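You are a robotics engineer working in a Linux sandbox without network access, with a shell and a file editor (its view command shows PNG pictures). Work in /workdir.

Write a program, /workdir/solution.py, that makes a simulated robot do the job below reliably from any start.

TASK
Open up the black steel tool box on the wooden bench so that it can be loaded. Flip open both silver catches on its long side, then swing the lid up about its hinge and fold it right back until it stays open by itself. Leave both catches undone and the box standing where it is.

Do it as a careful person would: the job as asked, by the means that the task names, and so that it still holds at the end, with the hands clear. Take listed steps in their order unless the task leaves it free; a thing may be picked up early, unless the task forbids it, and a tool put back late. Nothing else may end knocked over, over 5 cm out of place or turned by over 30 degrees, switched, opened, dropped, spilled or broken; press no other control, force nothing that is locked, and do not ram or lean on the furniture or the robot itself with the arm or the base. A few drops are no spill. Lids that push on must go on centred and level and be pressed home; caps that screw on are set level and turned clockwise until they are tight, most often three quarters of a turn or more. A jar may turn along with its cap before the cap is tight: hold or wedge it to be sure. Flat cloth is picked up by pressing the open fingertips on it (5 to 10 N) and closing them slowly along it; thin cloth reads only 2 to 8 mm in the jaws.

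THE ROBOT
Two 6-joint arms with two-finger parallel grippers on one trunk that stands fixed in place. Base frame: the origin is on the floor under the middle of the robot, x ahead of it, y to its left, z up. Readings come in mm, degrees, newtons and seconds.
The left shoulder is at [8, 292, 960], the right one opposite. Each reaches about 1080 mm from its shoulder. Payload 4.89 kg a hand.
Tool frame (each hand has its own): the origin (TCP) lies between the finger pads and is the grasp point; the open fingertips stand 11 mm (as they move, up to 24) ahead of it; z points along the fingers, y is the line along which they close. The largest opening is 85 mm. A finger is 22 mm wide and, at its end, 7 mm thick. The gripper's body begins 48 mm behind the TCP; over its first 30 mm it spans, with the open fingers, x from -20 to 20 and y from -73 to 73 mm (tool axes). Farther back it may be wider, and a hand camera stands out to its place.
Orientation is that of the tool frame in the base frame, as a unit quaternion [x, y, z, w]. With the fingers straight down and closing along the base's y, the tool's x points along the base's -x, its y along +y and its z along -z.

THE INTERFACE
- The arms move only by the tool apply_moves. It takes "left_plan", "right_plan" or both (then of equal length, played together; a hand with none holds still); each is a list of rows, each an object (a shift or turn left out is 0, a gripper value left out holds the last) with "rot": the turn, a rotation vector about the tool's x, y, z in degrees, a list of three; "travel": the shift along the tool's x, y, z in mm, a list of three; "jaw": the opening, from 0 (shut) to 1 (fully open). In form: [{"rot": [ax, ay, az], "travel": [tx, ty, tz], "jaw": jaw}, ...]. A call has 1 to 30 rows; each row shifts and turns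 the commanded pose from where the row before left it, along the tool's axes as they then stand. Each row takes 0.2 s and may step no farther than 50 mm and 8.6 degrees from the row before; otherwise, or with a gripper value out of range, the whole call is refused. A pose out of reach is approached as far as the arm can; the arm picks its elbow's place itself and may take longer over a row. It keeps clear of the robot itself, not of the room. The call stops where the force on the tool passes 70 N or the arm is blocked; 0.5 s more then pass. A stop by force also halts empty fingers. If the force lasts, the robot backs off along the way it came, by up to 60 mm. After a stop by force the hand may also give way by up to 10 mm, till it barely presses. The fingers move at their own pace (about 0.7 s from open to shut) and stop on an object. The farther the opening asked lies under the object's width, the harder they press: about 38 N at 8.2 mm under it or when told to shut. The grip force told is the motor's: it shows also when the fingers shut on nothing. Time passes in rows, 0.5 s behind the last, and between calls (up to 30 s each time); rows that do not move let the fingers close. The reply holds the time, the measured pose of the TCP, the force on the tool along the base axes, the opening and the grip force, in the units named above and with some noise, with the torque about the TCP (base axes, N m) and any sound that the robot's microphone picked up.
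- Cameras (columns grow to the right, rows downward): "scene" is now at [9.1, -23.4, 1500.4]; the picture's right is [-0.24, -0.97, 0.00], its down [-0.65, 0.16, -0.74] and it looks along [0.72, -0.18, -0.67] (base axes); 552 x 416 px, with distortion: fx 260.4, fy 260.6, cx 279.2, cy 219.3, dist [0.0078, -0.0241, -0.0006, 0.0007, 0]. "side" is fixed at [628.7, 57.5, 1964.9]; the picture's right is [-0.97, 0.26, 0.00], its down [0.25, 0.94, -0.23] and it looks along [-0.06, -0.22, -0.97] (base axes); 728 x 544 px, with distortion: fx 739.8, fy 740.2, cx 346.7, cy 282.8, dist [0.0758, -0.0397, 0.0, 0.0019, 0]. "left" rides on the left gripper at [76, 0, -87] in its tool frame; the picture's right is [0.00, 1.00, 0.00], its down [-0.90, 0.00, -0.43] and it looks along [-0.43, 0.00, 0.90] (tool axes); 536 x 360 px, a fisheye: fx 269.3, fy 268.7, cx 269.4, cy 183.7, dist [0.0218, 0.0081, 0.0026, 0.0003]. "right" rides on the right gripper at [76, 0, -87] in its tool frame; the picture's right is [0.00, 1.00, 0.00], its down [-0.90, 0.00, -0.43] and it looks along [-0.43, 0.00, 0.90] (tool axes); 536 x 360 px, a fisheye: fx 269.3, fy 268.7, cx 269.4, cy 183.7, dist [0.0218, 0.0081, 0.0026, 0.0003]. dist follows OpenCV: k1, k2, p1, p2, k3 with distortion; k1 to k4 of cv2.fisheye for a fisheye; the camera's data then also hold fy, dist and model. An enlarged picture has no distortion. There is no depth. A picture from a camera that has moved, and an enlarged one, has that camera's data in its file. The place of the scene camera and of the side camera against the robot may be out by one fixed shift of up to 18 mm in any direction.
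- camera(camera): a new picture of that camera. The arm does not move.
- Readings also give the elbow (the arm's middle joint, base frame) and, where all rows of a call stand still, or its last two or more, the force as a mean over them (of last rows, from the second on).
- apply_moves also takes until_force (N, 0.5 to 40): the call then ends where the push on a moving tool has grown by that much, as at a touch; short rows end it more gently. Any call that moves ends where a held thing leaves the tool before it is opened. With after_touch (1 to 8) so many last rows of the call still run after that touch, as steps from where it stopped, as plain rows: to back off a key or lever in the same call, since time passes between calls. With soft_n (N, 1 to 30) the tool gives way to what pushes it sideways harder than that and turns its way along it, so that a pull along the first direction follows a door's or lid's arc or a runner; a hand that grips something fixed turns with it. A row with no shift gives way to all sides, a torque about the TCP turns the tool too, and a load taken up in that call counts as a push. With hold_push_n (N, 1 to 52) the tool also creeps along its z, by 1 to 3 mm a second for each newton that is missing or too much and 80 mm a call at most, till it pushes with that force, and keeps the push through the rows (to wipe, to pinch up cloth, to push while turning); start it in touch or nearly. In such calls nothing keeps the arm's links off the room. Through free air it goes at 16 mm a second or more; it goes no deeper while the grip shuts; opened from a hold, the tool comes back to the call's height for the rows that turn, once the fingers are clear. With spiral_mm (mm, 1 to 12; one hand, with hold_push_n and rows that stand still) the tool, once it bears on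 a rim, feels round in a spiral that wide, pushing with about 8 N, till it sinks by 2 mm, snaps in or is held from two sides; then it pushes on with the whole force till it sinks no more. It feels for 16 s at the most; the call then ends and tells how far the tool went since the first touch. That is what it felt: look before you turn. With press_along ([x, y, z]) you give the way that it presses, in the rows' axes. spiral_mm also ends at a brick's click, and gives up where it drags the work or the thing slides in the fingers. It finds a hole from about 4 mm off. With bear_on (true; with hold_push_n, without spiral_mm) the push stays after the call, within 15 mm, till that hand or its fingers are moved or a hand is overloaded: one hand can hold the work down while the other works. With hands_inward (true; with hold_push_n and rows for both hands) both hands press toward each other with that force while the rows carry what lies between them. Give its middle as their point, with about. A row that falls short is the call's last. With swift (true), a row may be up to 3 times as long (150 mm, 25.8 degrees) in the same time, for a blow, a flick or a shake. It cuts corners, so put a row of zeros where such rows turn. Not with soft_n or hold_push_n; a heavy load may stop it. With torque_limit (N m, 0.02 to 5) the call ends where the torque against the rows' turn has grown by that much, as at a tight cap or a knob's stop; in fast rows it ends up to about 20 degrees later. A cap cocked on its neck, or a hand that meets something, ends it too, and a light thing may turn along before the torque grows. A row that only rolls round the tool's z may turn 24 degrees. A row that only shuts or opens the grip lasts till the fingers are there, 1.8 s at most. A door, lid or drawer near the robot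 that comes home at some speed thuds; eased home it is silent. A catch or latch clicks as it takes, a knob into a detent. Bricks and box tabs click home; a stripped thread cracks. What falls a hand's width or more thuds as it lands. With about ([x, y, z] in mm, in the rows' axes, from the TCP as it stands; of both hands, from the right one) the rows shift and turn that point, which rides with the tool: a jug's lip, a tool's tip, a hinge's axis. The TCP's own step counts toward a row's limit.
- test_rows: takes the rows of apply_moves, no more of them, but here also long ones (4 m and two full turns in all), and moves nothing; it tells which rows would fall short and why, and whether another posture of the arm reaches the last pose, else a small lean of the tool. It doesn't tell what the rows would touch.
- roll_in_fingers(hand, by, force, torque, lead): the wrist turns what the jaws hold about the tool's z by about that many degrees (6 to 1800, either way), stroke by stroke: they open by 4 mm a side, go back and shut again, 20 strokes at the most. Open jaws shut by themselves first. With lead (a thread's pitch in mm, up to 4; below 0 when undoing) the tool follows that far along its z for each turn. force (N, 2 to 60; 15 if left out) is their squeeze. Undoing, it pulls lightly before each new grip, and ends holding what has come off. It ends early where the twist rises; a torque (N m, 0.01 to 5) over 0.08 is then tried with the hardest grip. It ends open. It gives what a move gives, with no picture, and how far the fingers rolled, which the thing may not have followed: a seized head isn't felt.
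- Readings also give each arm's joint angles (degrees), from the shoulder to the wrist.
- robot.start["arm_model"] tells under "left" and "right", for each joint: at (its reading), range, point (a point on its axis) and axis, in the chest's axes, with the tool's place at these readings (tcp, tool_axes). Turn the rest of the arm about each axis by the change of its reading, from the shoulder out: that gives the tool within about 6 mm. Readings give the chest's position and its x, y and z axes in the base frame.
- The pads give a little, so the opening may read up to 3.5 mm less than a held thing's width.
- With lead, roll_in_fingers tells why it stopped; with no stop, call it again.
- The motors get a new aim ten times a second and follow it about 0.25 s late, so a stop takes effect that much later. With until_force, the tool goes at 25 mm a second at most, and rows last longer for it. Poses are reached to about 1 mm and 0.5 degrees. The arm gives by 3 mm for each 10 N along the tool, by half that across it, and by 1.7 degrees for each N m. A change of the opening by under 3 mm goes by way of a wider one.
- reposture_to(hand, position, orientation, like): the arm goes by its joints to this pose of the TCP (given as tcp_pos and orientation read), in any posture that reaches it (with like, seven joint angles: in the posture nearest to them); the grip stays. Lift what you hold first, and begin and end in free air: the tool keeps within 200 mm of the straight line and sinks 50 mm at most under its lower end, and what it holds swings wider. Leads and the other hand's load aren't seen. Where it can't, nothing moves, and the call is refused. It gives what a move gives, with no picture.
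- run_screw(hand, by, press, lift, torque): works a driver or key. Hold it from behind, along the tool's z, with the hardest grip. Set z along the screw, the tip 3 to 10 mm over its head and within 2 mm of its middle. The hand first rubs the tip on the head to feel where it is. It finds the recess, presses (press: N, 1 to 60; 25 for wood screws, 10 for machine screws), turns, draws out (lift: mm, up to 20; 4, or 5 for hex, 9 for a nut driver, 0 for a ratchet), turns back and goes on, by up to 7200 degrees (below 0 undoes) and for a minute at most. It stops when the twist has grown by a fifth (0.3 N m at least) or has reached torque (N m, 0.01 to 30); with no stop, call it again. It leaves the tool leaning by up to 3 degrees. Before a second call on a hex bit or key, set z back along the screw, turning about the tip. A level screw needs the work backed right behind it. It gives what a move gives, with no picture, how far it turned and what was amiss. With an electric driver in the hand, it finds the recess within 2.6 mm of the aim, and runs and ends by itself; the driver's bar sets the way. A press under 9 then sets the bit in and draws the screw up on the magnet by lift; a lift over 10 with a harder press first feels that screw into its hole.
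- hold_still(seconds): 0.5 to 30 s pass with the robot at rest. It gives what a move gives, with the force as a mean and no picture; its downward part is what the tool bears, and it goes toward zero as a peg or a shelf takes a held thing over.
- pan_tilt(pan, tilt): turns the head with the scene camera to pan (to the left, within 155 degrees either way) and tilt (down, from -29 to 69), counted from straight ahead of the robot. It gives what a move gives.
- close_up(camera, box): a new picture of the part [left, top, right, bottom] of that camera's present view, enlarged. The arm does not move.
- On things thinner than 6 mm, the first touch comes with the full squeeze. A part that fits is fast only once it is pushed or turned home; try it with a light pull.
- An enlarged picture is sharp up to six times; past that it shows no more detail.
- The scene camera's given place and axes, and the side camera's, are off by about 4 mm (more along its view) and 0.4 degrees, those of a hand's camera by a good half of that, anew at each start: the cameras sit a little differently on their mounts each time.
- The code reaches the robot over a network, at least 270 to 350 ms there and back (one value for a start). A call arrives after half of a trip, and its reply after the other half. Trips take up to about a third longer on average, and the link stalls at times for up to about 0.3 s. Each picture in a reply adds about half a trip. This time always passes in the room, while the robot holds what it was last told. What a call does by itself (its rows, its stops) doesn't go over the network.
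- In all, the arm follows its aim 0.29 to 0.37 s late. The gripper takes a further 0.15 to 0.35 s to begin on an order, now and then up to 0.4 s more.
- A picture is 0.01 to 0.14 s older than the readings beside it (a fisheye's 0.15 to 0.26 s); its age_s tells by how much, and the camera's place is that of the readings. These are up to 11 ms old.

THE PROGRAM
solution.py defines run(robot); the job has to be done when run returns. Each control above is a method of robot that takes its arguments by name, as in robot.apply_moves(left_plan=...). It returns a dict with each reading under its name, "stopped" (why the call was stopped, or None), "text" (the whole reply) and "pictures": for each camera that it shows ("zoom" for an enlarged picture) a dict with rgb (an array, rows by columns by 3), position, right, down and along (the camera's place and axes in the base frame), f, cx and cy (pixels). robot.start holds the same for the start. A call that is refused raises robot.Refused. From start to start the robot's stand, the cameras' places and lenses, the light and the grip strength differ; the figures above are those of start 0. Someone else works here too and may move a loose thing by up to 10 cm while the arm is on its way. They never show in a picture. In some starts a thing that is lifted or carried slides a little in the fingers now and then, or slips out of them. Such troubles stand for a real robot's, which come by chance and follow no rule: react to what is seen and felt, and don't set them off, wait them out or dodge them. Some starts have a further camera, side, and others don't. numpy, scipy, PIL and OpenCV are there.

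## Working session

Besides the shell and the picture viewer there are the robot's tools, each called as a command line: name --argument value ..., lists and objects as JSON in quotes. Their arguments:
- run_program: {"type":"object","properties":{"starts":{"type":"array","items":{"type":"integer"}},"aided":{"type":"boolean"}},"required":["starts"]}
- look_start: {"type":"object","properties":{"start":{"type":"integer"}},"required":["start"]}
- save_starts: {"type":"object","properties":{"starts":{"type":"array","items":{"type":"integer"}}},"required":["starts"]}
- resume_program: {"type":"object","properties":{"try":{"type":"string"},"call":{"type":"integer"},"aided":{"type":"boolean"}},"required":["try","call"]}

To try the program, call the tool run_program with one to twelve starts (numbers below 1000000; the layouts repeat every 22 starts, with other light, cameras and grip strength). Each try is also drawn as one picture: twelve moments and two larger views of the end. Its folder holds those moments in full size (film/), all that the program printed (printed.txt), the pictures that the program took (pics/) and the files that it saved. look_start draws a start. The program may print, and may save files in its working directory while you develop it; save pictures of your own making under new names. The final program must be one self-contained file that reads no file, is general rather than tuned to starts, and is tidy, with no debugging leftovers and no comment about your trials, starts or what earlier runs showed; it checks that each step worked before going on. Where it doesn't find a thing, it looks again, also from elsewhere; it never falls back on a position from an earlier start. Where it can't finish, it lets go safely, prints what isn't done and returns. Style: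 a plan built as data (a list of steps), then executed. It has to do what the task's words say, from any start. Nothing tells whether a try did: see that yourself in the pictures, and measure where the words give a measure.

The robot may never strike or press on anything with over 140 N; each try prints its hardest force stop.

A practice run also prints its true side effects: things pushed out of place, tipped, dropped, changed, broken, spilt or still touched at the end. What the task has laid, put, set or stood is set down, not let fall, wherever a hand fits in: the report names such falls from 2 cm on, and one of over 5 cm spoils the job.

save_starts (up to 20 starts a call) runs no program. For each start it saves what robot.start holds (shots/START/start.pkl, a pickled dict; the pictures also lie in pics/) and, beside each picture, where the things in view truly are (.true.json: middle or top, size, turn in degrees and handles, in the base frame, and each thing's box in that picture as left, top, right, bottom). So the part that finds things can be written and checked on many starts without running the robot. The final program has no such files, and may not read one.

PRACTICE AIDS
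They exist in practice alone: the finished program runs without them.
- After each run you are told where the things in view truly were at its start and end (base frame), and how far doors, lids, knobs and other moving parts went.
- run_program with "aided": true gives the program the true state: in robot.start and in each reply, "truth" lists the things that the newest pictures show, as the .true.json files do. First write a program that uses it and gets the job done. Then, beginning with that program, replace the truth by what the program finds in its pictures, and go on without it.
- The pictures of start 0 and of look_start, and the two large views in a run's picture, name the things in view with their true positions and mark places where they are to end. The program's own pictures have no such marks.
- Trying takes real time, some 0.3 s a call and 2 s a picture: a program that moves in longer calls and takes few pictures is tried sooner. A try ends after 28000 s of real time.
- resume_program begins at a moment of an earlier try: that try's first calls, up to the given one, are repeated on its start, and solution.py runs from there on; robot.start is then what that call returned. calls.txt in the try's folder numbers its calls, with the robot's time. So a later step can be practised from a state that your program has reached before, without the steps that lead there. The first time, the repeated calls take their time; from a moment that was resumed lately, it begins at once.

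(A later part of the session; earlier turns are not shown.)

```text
truly, at the start (base frame, mm): left tool box catch middle [590.0, 160.0, 973.0], turned to 0.2 degrees (shut 0.0, open 100.0); right tool box catch middle [590.0, -60.0, 973.0], turned to 0.2 degrees (shut 0.0, open 100.0); tool box lid middle [698.0, 50.0, 1009.0], turned to -0.0 degrees (shut 0.0, open 105.0)
truly, at the end (base frame, mm): left tool box catch middle [566.0, 160.0, 933.0], turned to 95.6 degrees (shut 0.0, open 100.0); right tool box catch middle [567.0, -60.0, 933.0], turned to 96.5 degrees (shut 0.0, open 100.0); tool box lid middle [864.0, 50.0, 1064.0], turned to 105.0 degrees (shut 0.0, open 105.0); tool box middle [697.0, 50.0, 911.0], turned -90.0 degrees
truly, parts that move: left tool box catch turns from 0 (shut) to 100 (open) degrees: 0.2 at the start, 0.1 to 95.6 on the way, 95.6 at the end; right tool box catch turns from 0 (shut) to 100 (open) degrees: 0.2 at the start, 0.2 to 96.5 on the way, 96.5 at the end; tool box lid turns from 0 (shut) to 105 (open) degrees: -0 at the start, -0 to 105 on the way, 105 at the end; parts scale tare button slides from 0 (shut) to 2 (open) mm: -0 at the start, -0 to -0 on the way, -0 at the end
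  roterr [ 0.06 -0.07 -0.21]
    liphover {'left ': (95.2, [596.0, 160.0, 942.0]), 'right': (96.2, [596.0, -60.0, 942.0]), 'tool ': (-0.0, [802.0, 50.0, 973.0])}
near t 55.1 err [-2.9  1.   2.6] F [-1.1, 0.5, -0.1] gap 21.5 q [ 22  31   0 134 243  86  95] []
      roterr [ 0.06 -0.07 -0.21]
    lipnear {'left ': (95.2, [596.0, 160.0, 942.0]), 'right': (96.2, [596.0, -60.0, 942.0]), 'tool ': (-0.0, [802.0, 50.0, 973.0])}
near t 57.8 err [-1.7 -0.4  0.3] F [-0.1, 0.3, -0.1] gap 21.5 q [ 21  32   0 131 241  85  95] []
      roterr [ 0.06 -0.07 -0.21]
touch x t 60.9 err [-5.6  0.7  0.6] F [-0.6, -0.5, -0.1] gap 21.5 q [ 20  33   0 130 240  84  95] ['stopped in row 11 (left hand): the force on the tool changed by as muc']
      roterr [ 0.06 -0.07 -0.21]
  dx 0.8986259275268367
back t 62.5 err [ 0.8 -0.1 -0.4] F [0.1, 1.0, -0.1] gap 21.5 q [ 20  33   0 130 241  84  95] []
      roterr [ 0.06 -0.07 -0.21]
touch z t 65.6 err [ 1.3 -0.9 10.4] F [-0.1, 0.5, 1.2] gap 21.9 q [ 20  34   0 130 242  85  95] ['stopped in row 10 (left hand): the force on the tool changed by as muc']
      roterr [ 0.06 -0.07 -0.21]
  dz 0.7716899470474345
 t 66.8 err [ 1.3  0.1 -0.3] F [-0.4, 0.4, 0.2] gap 21.8 q [ 20  33   0 130 241  84  95] []
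      roterr [ 0.06 -0.07 -0.21]
cage t 68.7 err [ 0.8 -0.2  0.4] F [-0.9, 0.6, 0.4] gap 9.6 q [ 20  33   0 130 240  84  95] []
      roterr [ 0.06 -0.07 -0.21]
  base [0.3, 0.7, -0.3]
lift t 74.1 err [ 0.6 -0.2 -0.2] F [0.6, -0.1, -3.1] gap 9.9 q [ 19  19   0 128 219  83  97] []
      roterr [ 0.04 -0.41 -0.26]
  load [0.3, -0.2, -2.2]
    lifted {'left ': (95.4, [596.0, 160.0, 942.0]), 'right': (96.3, [596.0, -60.0, 942.0]), 'tool ': (16.0, [802.0, 50.0, 973.0])}
swing t 83.5 err [ 0.9  1.1 -1.3] F [1.3, 0.6, 0.0] gap 9.5 q [ 10  29   0  55 105  68 100] []
      roterr [-0.36 -0.25 -0.06]
lean t 89.7 err [ 0.9 -0.8 -1. ] F [-0.5, -0.1, 0.0] gap 27.6 q [ 10  32   0  60 130  71  99] []
      roterr [-0.22 -0.07  0.08]
off t 92.0 err [ 1.2 -0.4  1.2] F [-0.8, 0.3, 0.1] gap 27.6 q [ 10  28   0  60 125  71  99] []
      roterr [-0.15 -0.15  0.12]
    off {'left ': (95.6, [596.0, 160.0, 942.0]), 'right': (96.5, [596.0, -60.0, 942.0]), 'tool ': (105.0, [802.0, 50.0, 973.0])}
survey t 98.6 err [ 0.4  0.6 -1.3] F [0.5, 0.4, 0.3] gap 0.2 q [ 39  -8   0  99 124 114  32] []
      roterr [-0.25 -0.24  0.03]
    final {'left ': (95.6, [596.0, 160.0, 942.0]), 'right': (96.5, [596.0, -60.0, 942.0]), 'tool ': (105.0, [802.0, 50.0, 973.0])}
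every row is in reach

start 13: the program ran to its end; ended at 103 s after 42 calls; force stops 0; side effects: none; picture: runs/009_start13/film.png
truly, at the start (base frame, mm): left tool box catch middle [590.0, 160.0, 973.0], turned to 0.2 degrees (shut 0.0, open 100.0); right tool box catch middle [590.0, -60.0, 973.0], turned to 0.2 degrees (shut 0.0, open 100.0); tool box lid middle [698.0, 50.0, 1009.0], turned to -0.0 degrees (shut 0.0, open 105.0)
truly, at the end (base frame, mm): left tool box catch middle [566.0, 160.0, 934.0], turned to 93.7 degrees (shut 0.0, open 100.0); right tool box catch middle [566.0, -60.0, 935.0], turned to 93.4 degrees (shut 0.0, open 100.0); tool box lid middle [864.0, 50.0, 1064.0], turned to 105.0 degrees (shut 0.0, open 105.0); tool box middle [697.0, 50.0, 911.0], turned -90.0 degrees
truly, parts that move: left tool box catch turns from 0 (shut) to 100 (open) degrees: 0.2 at the start, 0.1 to 93.7 on the way, 93.7 at the end; right tool box catch turns from 0 (shut) to 100 (open) degrees: 0.2 at the start, 0.2 to 93.4 on the way, 93.4 at the end; tool box lid turns from 0 (shut) to 105 (open) degrees: -0 at the start, -0 to 105 on the way, 105 at the end; parts scale tare button slides from 0 (shut) to 2 (open) mm: -0 at the start, -0 to -0 on the way, -0 at the end; degreaser spray trigger turns from 0 (shut) to 20 (open) degrees: -0 at the start, -0 to -0 on the way, -0 at the end
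roterr [-0.03 -0.16  0.17]
    liphover {'left ': (93.3, [596.0, 160.0, 942.0]), 'right': (93.1, [596.0, -60.0, 942.0]), 'tool ': (-0.0, [802.0, 50.0, 973.0])}
near t 57.0 err [-0.2  1.2  0.5] F [-0.6, -0.7, -0.6] gap 21.4 q [ 22  32   0 134 243  86  95] []
      roterr [-0.03 -0.16  0.17]
    lipnear {'left ': (93.3, [596.0, 160.0, 942.0]), 'right': (93.1, [596.0, -60.0, 942.0]), 'tool ': (-0.0, [802.0, 50.0, 973.0])}
near t 59.6 err [-1.3  1.2  0.2] F [-0.1, -0.5, -0.2] gap 21.4 q [ 21  33   0 131 241  85  95] []
      roterr [ 0.11 -0.08  0.15]
touch x t 62.9 err [-5.4  0.6  0.7] F [-2.3, -0.1, 0.3] gap 21.4 q [ 20  33   0 130 240  85  95] ['stopped in row 12 (left hand): the force on the tool changed by as muc']
      roterr [-0.03 -0.16  0.17]
  dx 1.0865298327468054
back t 64.6 err [-0.3  0.8  0.8] F [-0.5, 1.2, 0.5] gap 21.4 q [ 20  33   0 131 241  85  95] []
      roterr [-0.03 -0.16  0.17]
touch z t 67.7 err [-0.5  1.1 10.5] F [0.3, -0.4, 0.9] gap 22.0 q [ 20  34   0 130 242  85  95] ['stopped in row 11 (left hand): the force on the tool changed by as muc']
      roterr [-0.03 -0.16  0.17]
  dz 0.8231751607336264
 t 69.0 err [-1.3  0.7 -0.2] F [-0.1, 0.8, 1.2] gap 21.6 q [ 20  33   0 131 241  85  95] []
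      roterr [-0.03 -0.16  0.17]
cage t 70.9 err [-0.9  1.  -0.4] F [0.1, 0.8, -0.5] gap 9.7 q [ 20  33   0 130 241  85  95] []
      roterr [-0.03 -0.16  0.17]
  base [0.1, -0.9, -0.9]
lift t 76.4 err [ 0.5  0.6 -0.4] F [0.1, -0.9, -2.0] gap 9.7 q [ 19  19   0 128 218  83  97] []
      roterr [-0.28 -0.14 -0.04]
  load [0.4, -0.8, -3.0]
    lifted {'left ': (93.5, [597.0, 160.0, 942.0]), 'right': (93.2, [596.0, -60.0, 942.0]), 'tool ': (15.9, [802.0, 50.0, 973.0])}
swing t 86.1 err [-0.3  2.3 -0.6] F [1.0, -0.3, 0.0] gap 9.7 q [ 10  29   0  55 105  68 100] []
      roterr [0.05 0.03 0.11]
lean t 92.3 err [-0.3  0.8 -0.6] F [-0.1, -0.1, 0.1] gap 27.4 q [ 10  32   0  60 130  71  99] []
      roterr [-0.07 -0.27  0.08]
off t 94.7 err [-1.5  0.8 -1. ] F [0.0, 0.5, -0.2] gap 27.4 q [ 10  27   0  61 126  71  99] []
      roterr [-0.07 -0.27  0.08]
    off {'left ': (93.7, [596.0, 160.0, 942.0]), 'right': (93.4, [596.0, -60.0, 942.0]), 'tool ': (105.0, [802.0, 50.0, 973.0])}
survey t 101.3 err [ 0.1  0.4 -1.2] F [0.0, 0.4, -0.2] gap 0.1 q [ 40  -8   0  99 124 114  32] []
      roterr [ 0.18 -0.13  0.19]
    final {'left ': (93.7, [596.0, 160.0, 942.0]), 'right': (93.4, [596.0, -60.0, 942.0]), 'tool ': (105.0, [802.0, 50.0, 973.0])}
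every row is in reach

start 23: the program ran to its end; ended at 100 s after 42 calls; force stops 0; side effects: none; picture: runs/009_start23/film.png
truly, at the start (base frame, mm): left tool box catch middle [590.0, 160.0, 973.0], turned to 0.2 degrees (shut 0.0, open 100.0); right tool box catch middle [590.0, -60.0, 973.0], turned to 0.2 degrees (shut 0.0, open 100.0); tool box lid middle [698.0, 50.0, 1009.0], turned to -0.0 degrees (shut 0.0, open 105.0)
truly, at the end (base frame, mm): left tool box catch middle [566.0, 160.0, 933.0], turned to 96.2 degrees (shut 0.0, open 100.0); right tool box catch middle [567.0, -60.0, 932.0], turned to 97.6 degrees (shut 0.0, open 100.0); tool box lid middle [864.0, 50.0, 1064.0], turned to 105.0 degrees (shut 0.0, open 105.0); tool box middle [697.0, 50.0, 911.0], turned -90.0 degrees
truly, parts that move: left tool box catch turns from 0 (shut) to 100 (open) degrees: 0.2 at the start, 0.1 to 96.2 on the way, 96.2 at the end; right tool box catch turns from 0 (shut) to 100 (open) degrees: 0.2 at the start, 0.2 to 97.6 on the way, 97.6 at the end; tool box lid turns from 0 (shut) to 105 (open) degrees: -0 at the start, -0 to 105 on the way, 105 at the end; parts scale tare button slides from 0 (shut) to 2 (open) mm: -0 at the start, -0 to -0 on the way, -0 at the end; degreaser spray trigger turns from 0 (shut) to 20 (open) degrees: -0 at the start, -0 to -0 on the way, -0 at the end
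roterr [-0.17 -0.43  0.  ]
    liphover {'left ': (95.8, [596.0, 160.0, 942.0]), 'right': (97.3, [596.0, -60.0, 942.0]), 'tool ': (-0.0, [802.0, 50.0, 973.0])}
near t 55.5 err [-0.7 -1.  -0.3] F [0.1, 1.2, 0.2] gap 21.8 q [ 22  32   0 134 243  86  95] []
      roterr [-0.12 -0.2  -0.01]
    lipnear {'left ': (95.8, [596.0, 160.0, 942.0]), 'right': (97.3, [596.0, -60.0, 942.0]), 'tool ': (-0.0, [802.0, 50.0, 973.0])}
near t 57.9 err [-0.9 -0.3  0.3] F [-0.3, 0.2, 0.0] gap 21.8 q [ 21  33   0 131 242  85  95] []
      roterr [-0.12 -0.2  -0.01]
touch x t 61.0 err [-5.8  0.4  0.7] F [-1.1, -0.3, -0.3] gap 21.8 q [ 20  33   0 130 241  85  95] ['stopped in row 11 (left hand): the force on the tool changed by as muc']
      roterr [-0.12 -0.2  -0.01]
  dx 0.7349142118667942
back t 62.6 err [-0.   0.3  0.8] F [-0.2, -0.6, 0.2] gap 21.8 q [ 20  33   0 130 241  85  95] []
      roterr [-0.1  -0.22  0.13]
touch z t 65.8 err [-0.1  0.  10.2] F [1.3, -0.1, 1.0] gap 22.2 q [ 20  34   0 130 242  85  95] ['stopped in row 12 (left hand): the force on the tool changed by as muc']
      roterr [-0.03 -0.34 -0.02]
  dz 0.717234305988768
 t 67.0 err [ 0.7  0.3 -0.2] F [-0.5, 0.3, -0.1] gap 21.3 q [ 20  34   0 130 242  85  95] []
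      roterr [-0.12 -0.2  -0.01]
cage t 68.7 err [0.3 0.1 0.2] F [-0.2, -0.3, -0.1] gap 9.9 q [ 20  33   0 130 241  85  95] []
      roterr [-0.12 -0.2  -0.01]
  base [-0.5, -0.4, 0.3]
lift t 74.2 err [-0.1 -0.4 -0.4] F [-1.4, 0.6, -4.2] gap 10.1 q [ 19  19   0 128 218  83  97] []
      roterr [ 0.1  -0.12  0.03]
  load [-0.7, 0.8, -1.1]
    lifted {'left ': (95.9, [596.0, 160.0, 942.0]), 'right': (97.4, [596.0, -60.0, 942.0]), 'tool ': (15.8, [802.0, 50.0, 973.0])}
swing t 83.7 err [ 0.1  0.5 -1.2] F [0.3, 0.2, 0.9] gap 9.5 q [ 10  29   0  55 105  68 100] []
      roterr [-0.04 -0.23  0.07]
lean t 89.8 err [ 1.5  0.2 -0.2] F [0.7, -0.3, -0.5] gap 28.1 q [ 10  32   0  60 130  71  99] []
      roterr [-0.26  0.11  0.2 ]
off t 92.2 err [-0.3 -0.2 -0.7] F [-0.2, -0.8, -0.2] gap 28.1 q [ 10  27   0  60 125  71 100] []
      roterr [-0.26  0.11  0.2 ]
    off {'left ': (96.2, [596.0, 160.0, 942.0]), 'right': (97.6, [596.0, -60.0, 942.0]), 'tool ': (105.0, [802.0, 50.0, 973.0])}
survey t 98.8 err [ 1.1  0.7 -1.1] F [-0.8, 0.4, 0.1] gap 0.0 q [ 39  -8   0  99 124 114  32] []
      roterr [-0.25  0.01  0.03]
    final {'left ': (96.2, [596.0, 160.0, 942.0]), 'right': (97.6, [596.0, -60.0, 942.0]), 'tool ': (105.0, [802.0, 50.0, 973.0])}
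every row is in reach
```

```bash
cd /workdir && ls && cat aided.py && cat geo.py && cat m.py && cat show.py
```

```text
aided.py
geo.py
kin.py
lib_dev.py
m.py
pics
runs
shots
show.py
solution.py
start0
v
import numpy as np, pickle
from scipy.spatial.transform import Rotation as Rot

HINGE=np.array([202.,0,0]); CATCH_Y=110.
def pitch(a): return Rot.from_euler('y',a,degrees=True)
def tilted(t): return pitch(180-t)
def tip_reach(g): return np.sqrt(57.1**2-(g/2-4.9)**2)-32.9

class Arm:
    def __init__(s,robot,name):
        s.robot,s.name=robot,name; s.r=robot.start; s.pos,s.rot=s.measured(); s.gap=85
    def measured(s): return np.array(s.r[s.name+'_tcp_pos'],float),Rot.from_quat(s.r[s.name+'_orientation'])
    def rows(s,way,step):
        pos,rot=s.pos,s.rot; rows=[]; s.trace=[]
        for p,R,g in way:
            turn=(rot.inv()*R).as_rotvec(degrees=True)
            n=int(np.ceil(max(np.linalg.norm(p-pos)/step,np.linalg.norm(turn)/7,1e-6)))
            for i in range(n):
                rows.append({'travel':rot.inv().apply((p-pos)/n).tolist(),'rot':(turn/n).tolist(),'jaw':g/85})
                for f in np.linspace(0,1,11): s.trace.append((pos+(p-pos)*(i+f)/n,rot*Rot.from_rotvec(turn/n*f,degrees=True)))
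                rot=rot*Rot.from_rotvec(turn/n,degrees=True)
            pos=p
        return rows
    def move(s,way,step=30,settle=2,tag='',**kw):
        rows=s.rows(way,step)+[{}]*0+[{'travel':[0,0,0]}]*settle
        for i in range(0,len(rows),30):
            s.r=s.robot.apply_moves(**{s.name+'_plan':rows[i:i+30]},**kw)
            if s.r['stopped']: break
        r=s.r; h=s.name
        extra=[l for l in r['text'].split('\n') if not l.startswith(('left','right','chest','head','clock'))]
        print(tag,'t',r['clock'],'err',np.round(s.measured()[0]-way[-1][0],1),'F',r[h+'_contact_force'],'gap',r[h+'_finger_gap'],'q',np.round(r[h+'_joint angles']).astype(int),[e[:70] for e in extra])
        if not r['stopped']: s.pos,s.rot=way[-1][:2]
        elif 'measured one' in r['stopped']: s.pos,s.rot=s.measured()
        else: s.pos,s.rot=min(s.trace,key=lambda t:np.linalg.norm(t[0]-s.measured()[0]))
        print('      roterr',np.round((s.measured()[1]*s.rot.inv()).as_rotvec(degrees=True),2))
        return not r['stopped']
    def grip(s,g):
        s.r=s.robot.apply_moves(**{s.name+'_plan':[{'jaw':g/85}]}); return s.r[s.name+'_finger_gap']

def run(robot):
    log=[]
    def look(cam,tag,**kw):
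        r=robot.camera(camera=cam); T={t['name']:t for t in r['truth']}
        log.append(dict(tag=tag,pic=r['pictures'][cam],truth=T,reading={k:v for k,v in arm.r.items() if k not in('pictures','truth')},hand=arm.name))
        pickle.dump(log,open('log.pkl','wb'))
        print('   ',tag,{k[:5]:(v.get('now'),v.get('pivot')) for k,v in T.items() if 'tool box ' in k})
        return T
    def origin(T):
        return np.array(T['tool box lid']['pivot'])-HINGE
    O=origin({t['name']:t for t in robot.start['truth']})
    s=1 if O[1]>0 else -1
    if abs(O[1])<20: s=1 if robot.start['head pan, tilt'][0]>0 else -1
    arm=Arm(robot,'left' if s>0 else 'right'); idle=Arm(robot,'right' if s>0 else 'left')
    idle.move([(np.array([370,-s*380,1320.]),tilted(0),85)],step=45,settle=0,tag='aside')
    survey=lambda:[(O+[-146,0,272],tilted(40),0)]
    arm.move(survey(),tag='survey'); O=origin(look(arm.name,'survey'))
    for k in (-s,s):
        piv=np.array([-4,k*CATCH_Y,-31.]); cap=np.array([-5.5,0,37])
        def at(a):
            R=tilted(10+0.5*a); return (O+piv+pitch(-a).apply(cap)-R.apply([-2.5,0,21.5]),R)
        hover=lambda:[(at(0)[0]+[-75,0,10],at(0)[1],52)]
        arm.move(hover(),tag='hover'); O=origin(look(arm.name,f'hover{k}'))
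        arm.move([(*at(0),52)],step=5,until_force=5,tag='at'); look(arm.name,f'at{k}')
        print('gap',arm.grip(28.5))
        arm.move([(*at(a),28.5) for a in np.linspace(5,98,20)],step=6,until_force=14,tag='swing')
        arm.grip(52)
        arm.move([(arm.pos+[-35,0,30],arm.rot,52)]+hover(),step=20,tag='back'); O=origin(look(arm.name,f'opened{k}'))
    PSI=np.radians(25)
    def lip(th,phi,G,d,upper=False,off=0):
        P=tilted(phi-th); z=P.apply([0,0,1]); y=P.apply([-1,0,0])
        R=P*Rot.from_euler('z',-s*90,degrees=True)*Rot.from_rotvec([0,PSI,0])
        lead=tip_reach(G)*np.cos(PSI)+11*np.sin(PSI)
        W=lambda u,w: O+HINGE+pitch(th).apply([-u,s*15,w])
        if upper: p=W(214,8.5)+d*z-G/2*y
        elif phi<90: p=W(214,5.5)+d*z+G/2*y
        else: p=W(214-d,5.5)+G/2*y
        return p-lead*z+off*y,R,G
    p,R,G=lip(0,76,22,0,off=-10); X=np.array([1.,0,0]); Z=np.array([0,0,1.])
    arm.move([(p+[-70,0,30],R,G)],tag='lip hover'); O=origin(look(arm.name,'liphover'))
    p,R,G=lip(0,76,22,0,off=-10)
    arm.move([(p-20*X,R,G)],tag='near'); look(arm.name,'lipnear')
    arm.move([(p,R,G)],step=5,until_force=4,settle=1,tag='near')
    z=tilted(76).apply([0,0,1]); y=tilted(76).apply([-1,0,0]); lead=tip_reach(G)*np.cos(PSI)+11*np.sin(PSI)
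    g=arm.r[arm.name+'_finger_gap']
    arm.move([(p+14*X,R,G)],step=1,until_force=2.5,settle=0,tag='touch x'); print('  dx',(arm.measured()[0]+lead*z+(g/2+7)*y-O)[0])
    q=arm.pos-3*X
    arm.move([(q,R,G)],tag='back')
    arm.move([(q-18*Z,R,G)],step=1,until_force=2.5,settle=0,tag='touch z'); print('  dz',(arm.measured()[0]+lead*z+(g/2)*y-O)[2]-8.5)
    arm.move([(arm.pos+5*Z,R,G)],settle=0)
    arm.move([lip(0,76,9,7,off=-2)],settle=3,tag='cage')
    print('  base',robot.hold_still(seconds=1)[arm.name+'_contact_force'])
    A=lambda a:lip(a,np.interp(a,[0,25,50,83],[76,90,90,100]),9,np.interp(a,[50,65],[7,9.5]))
    arm.move([A(a) for a in range(2,17,2)],step=10,until_force=7,settle=0,tag='lift')
    print('  load',robot.hold_still(seconds=1)[arm.name+'_contact_force']); look(arm.name,'lifted')
    way2=[lip(a,phi,G,8.5,True) for a,phi,G in [(85,101,15),(85.5,102,21),(86,103,28),(86.5,104,28)]]+[lip(a,np.interp(a,[87,106],[104,140]),28,8.5,True) for a in range(87,107)]
    arm.move([A(a) for a in np.linspace(18,83,28)],step=12,settle=2,tag='swing')
    arm.move(way2,step=8,tag='lean')
    arm.move([(arm.pos-60*tilted(34).apply([0,0,1]),arm.rot,28)],step=15,tag='off'); look(arm.name,'off')
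    arm.move([(O+[-50,0,300],arm.rot,0)]+survey(),tag='survey'); look(arm.name,'final')
    print(robot.test_rows(**{arm.name+'_plan':[{'travel':[0,0,10]}]})['text'])
import numpy as np, cv2, json
def load(path):
    c=json.load(open(path.replace('.png','.json')))
    for k in ('position','right','down','along','dist'):
        if k in c: c[k]=np.array(c[k],float)
    c['rgb']=cv2.imread(path)[...,::-1].copy()
    return c
def project(c,P):
    d=np.asarray(P,float)-c['position']
    x,y,z=d@c['right'],d@c['down'],d@c['along']
    k=c.get('dist')
    if c.get('model')=='fisheye':
        r=np.hypot(x,y)+1e-9; t=np.arctan2(r,z); t2=t*t
        s=t*(1+t2*(k[0]+t2*(k[1]+t2*(k[2]+t2*k[3]))))/r
        a,b=x*s,y*s
    else:
        a,b=x/z,y/z
        if k is not None:
            r2=a*a+b*b; s=1+r2*(k[0]+r2*(k[1]+r2*k[4]))
            a,b=a*s+2*k[2]*a*b+k[3]*(r2+2*a*a), b*s+k[2]*(r2+2*b*b)+2*k[3]*a*b
    return np.stack([c['cx']+c['f']*a,c['cy']+c.get('fy',c['f'])*b],-1)
def ortho(c,o,u,v,ur,vr,res):
    us=np.arange(ur[0],ur[1],res); vs=np.arange(vr[1],vr[0],-res)
    P=np.array(o,float)+us[None,:,None]*np.array(u,float)+vs[:,None,None]*np.array(v,float)
    q=project(c,P).astype(np.float32)
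    im=cv2.remap(c['rgb'],q[...,0],q[...,1],cv2.INTER_CUBIC)
    im=(255*(im/255.)**0.55).astype(np.uint8)
    g=10 if (ur[1]-ur[0])<200 else 20
    for a in range(int(np.ceil(ur[0]/g))*g,int(ur[1]),g):
        x=int((a-ur[0])/res); im[::3,x]=(255,0,0); cv2.putText(im,str(a),(x+1,10),0,0.33,(255,0,0),1)
    for a in range(int(np.ceil(vr[0]/g))*g+g,int(vr[1]),g):
        y=int((vr[1]-a)/res); im[y,::3]=(255,0,0); cv2.putText(im,str(a),(1,y-1),0,0.33,(255,0,0),1)
    return im
import sys,cv2,numpy as np
# usage: m.py out ncols file[:r][:g] ...
out,n=sys.argv[1],int(sys.argv[2]); ims=[]
for f in sys.argv[3:]:
    parts=f.split(':'); im=cv2.imread(parts[0])
    if 'r' in parts[1:]: im=im[::-1,::-1]
    if 'g' in parts[1:]: im=(255*(im/255.)**0.55).astype(np.uint8)
    if '2' in parts[1:]: im=cv2.resize(im,None,fx=1.5,fy=1.5,interpolation=cv2.INTER_CUBIC)
    im=np.ascontiguousarray(im); cv2.putText(im,'/'.join(parts[0].split('/')[-3:]),(3,14),0,0.45,(0,0,255),1)
    ims.append(im)
h=max(i.shape[0] for i in ims); w=max(i.shape[1] for i in ims)
ims=[cv2.copyMakeBorder(i,0,h-i.shape[0],0,w-i.shape[1],0) for i in ims]
while len(ims)%n: ims.append(np.zeros_like(ims[0]))
cv2.imwrite(out,np.vstack([np.hstack(ims[i:i+n]) for i in range(0,len(ims),n)]))
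import pickle,sys,cv2,numpy as np
L=pickle.load(open(sys.argv[1]+'/log.pkl','rb')); ims=[]
for e in L:
    im=cv2.resize(e['pic']['rgb'],(536,360))[...,::-1].copy(); cv2.putText(im,e['tag'],(5,20),0,0.7,(0,0,255),2); ims.append(im)
while len(ims)%3: ims.append(ims[0]*0)
cv2.imwrite('v/a.png',np.vstack([np.hstack(ims[i:i+3]) for i in range(0,len(ims),3)]))
```

```bash
cd /workdir && ls runs runs/009_start2 shots/0 shots/0/pics && cat shots/0/pics/*scene*.true.json | head -150
```

```text
runs:
003_start0
004_start0
005_start0
006_start0
007_start0
008_start0
008_start1
009_start10
009_start11
009_start13
009_start2
009_start23
009_start3
009_start4
009_start5
009_start6
009_start7
009_start8
009_start9

runs/009_start2:
calls.txt
film
film.png
log.pkl
pics
printed.txt
solution.py

shots/0:
pics
start.pkl

shots/0/pics:
000_left.json
000_left.png
000_left.true.json
000_right.json
000_right.png
000_right.true.json
000_scene.json
000_scene.png
000_scene.true.json
000_side.json
000_side.png
000_side.true.json
{"time_s": 0.0, "things": [{"name": "left tool box catch", "centre": [640.0, 60.0, 973.0], "handles": [[635.0, 60.0, 991.0]], "moves": "turns", "axis": [0.0, -1.0, 0.0], "pivot": [646.0, 60.0, 942.0], "now": 0.2, "shut_open": [0.0, 100.0], "box": [196, 207, 211, 224]}, {"name": "right tool box catch", "centre": [640.0, -160.0, 973.0], "handles": [[635.0, -160.0, 991.0]], "moves": "turns", "axis": [0.0, -1.0, 0.0], "pivot": [646.0, -160.0, 942.0], "now": 0.2, "shut_open": [0.0, 100.0], "box": [268, 196, 279, 212]}, {"name": "tool box lid", "centre": [748.0, -50.0, 1009.0], "handles": [[641.0, -50.0, 980.0]], "moves": "turns", "axis": [0.0, 1.0, 0.0], "pivot": [852.0, -50.0, 973.0], "now": -0.0, "shut_open": [0.0, 105.0], "box": [168, 155, 301, 216]}]}
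```

```bash
cd /workdir && python3 m.py v/a.png 3 $(for i in 0 1 2 3 4 5 6 7 8 9 10 23; do echo shots/$i/pics/000_scene.png; done) && python3 show.py runs/009_start2 && cp v/a.png v/b.png && python3 m.py v/a.png 3 $(for i in 0 1 2 3 4 5 6 7 8 9 10 23; do echo shots/$i/pics/000_scene.png; done)
```

```text
(no output)
```

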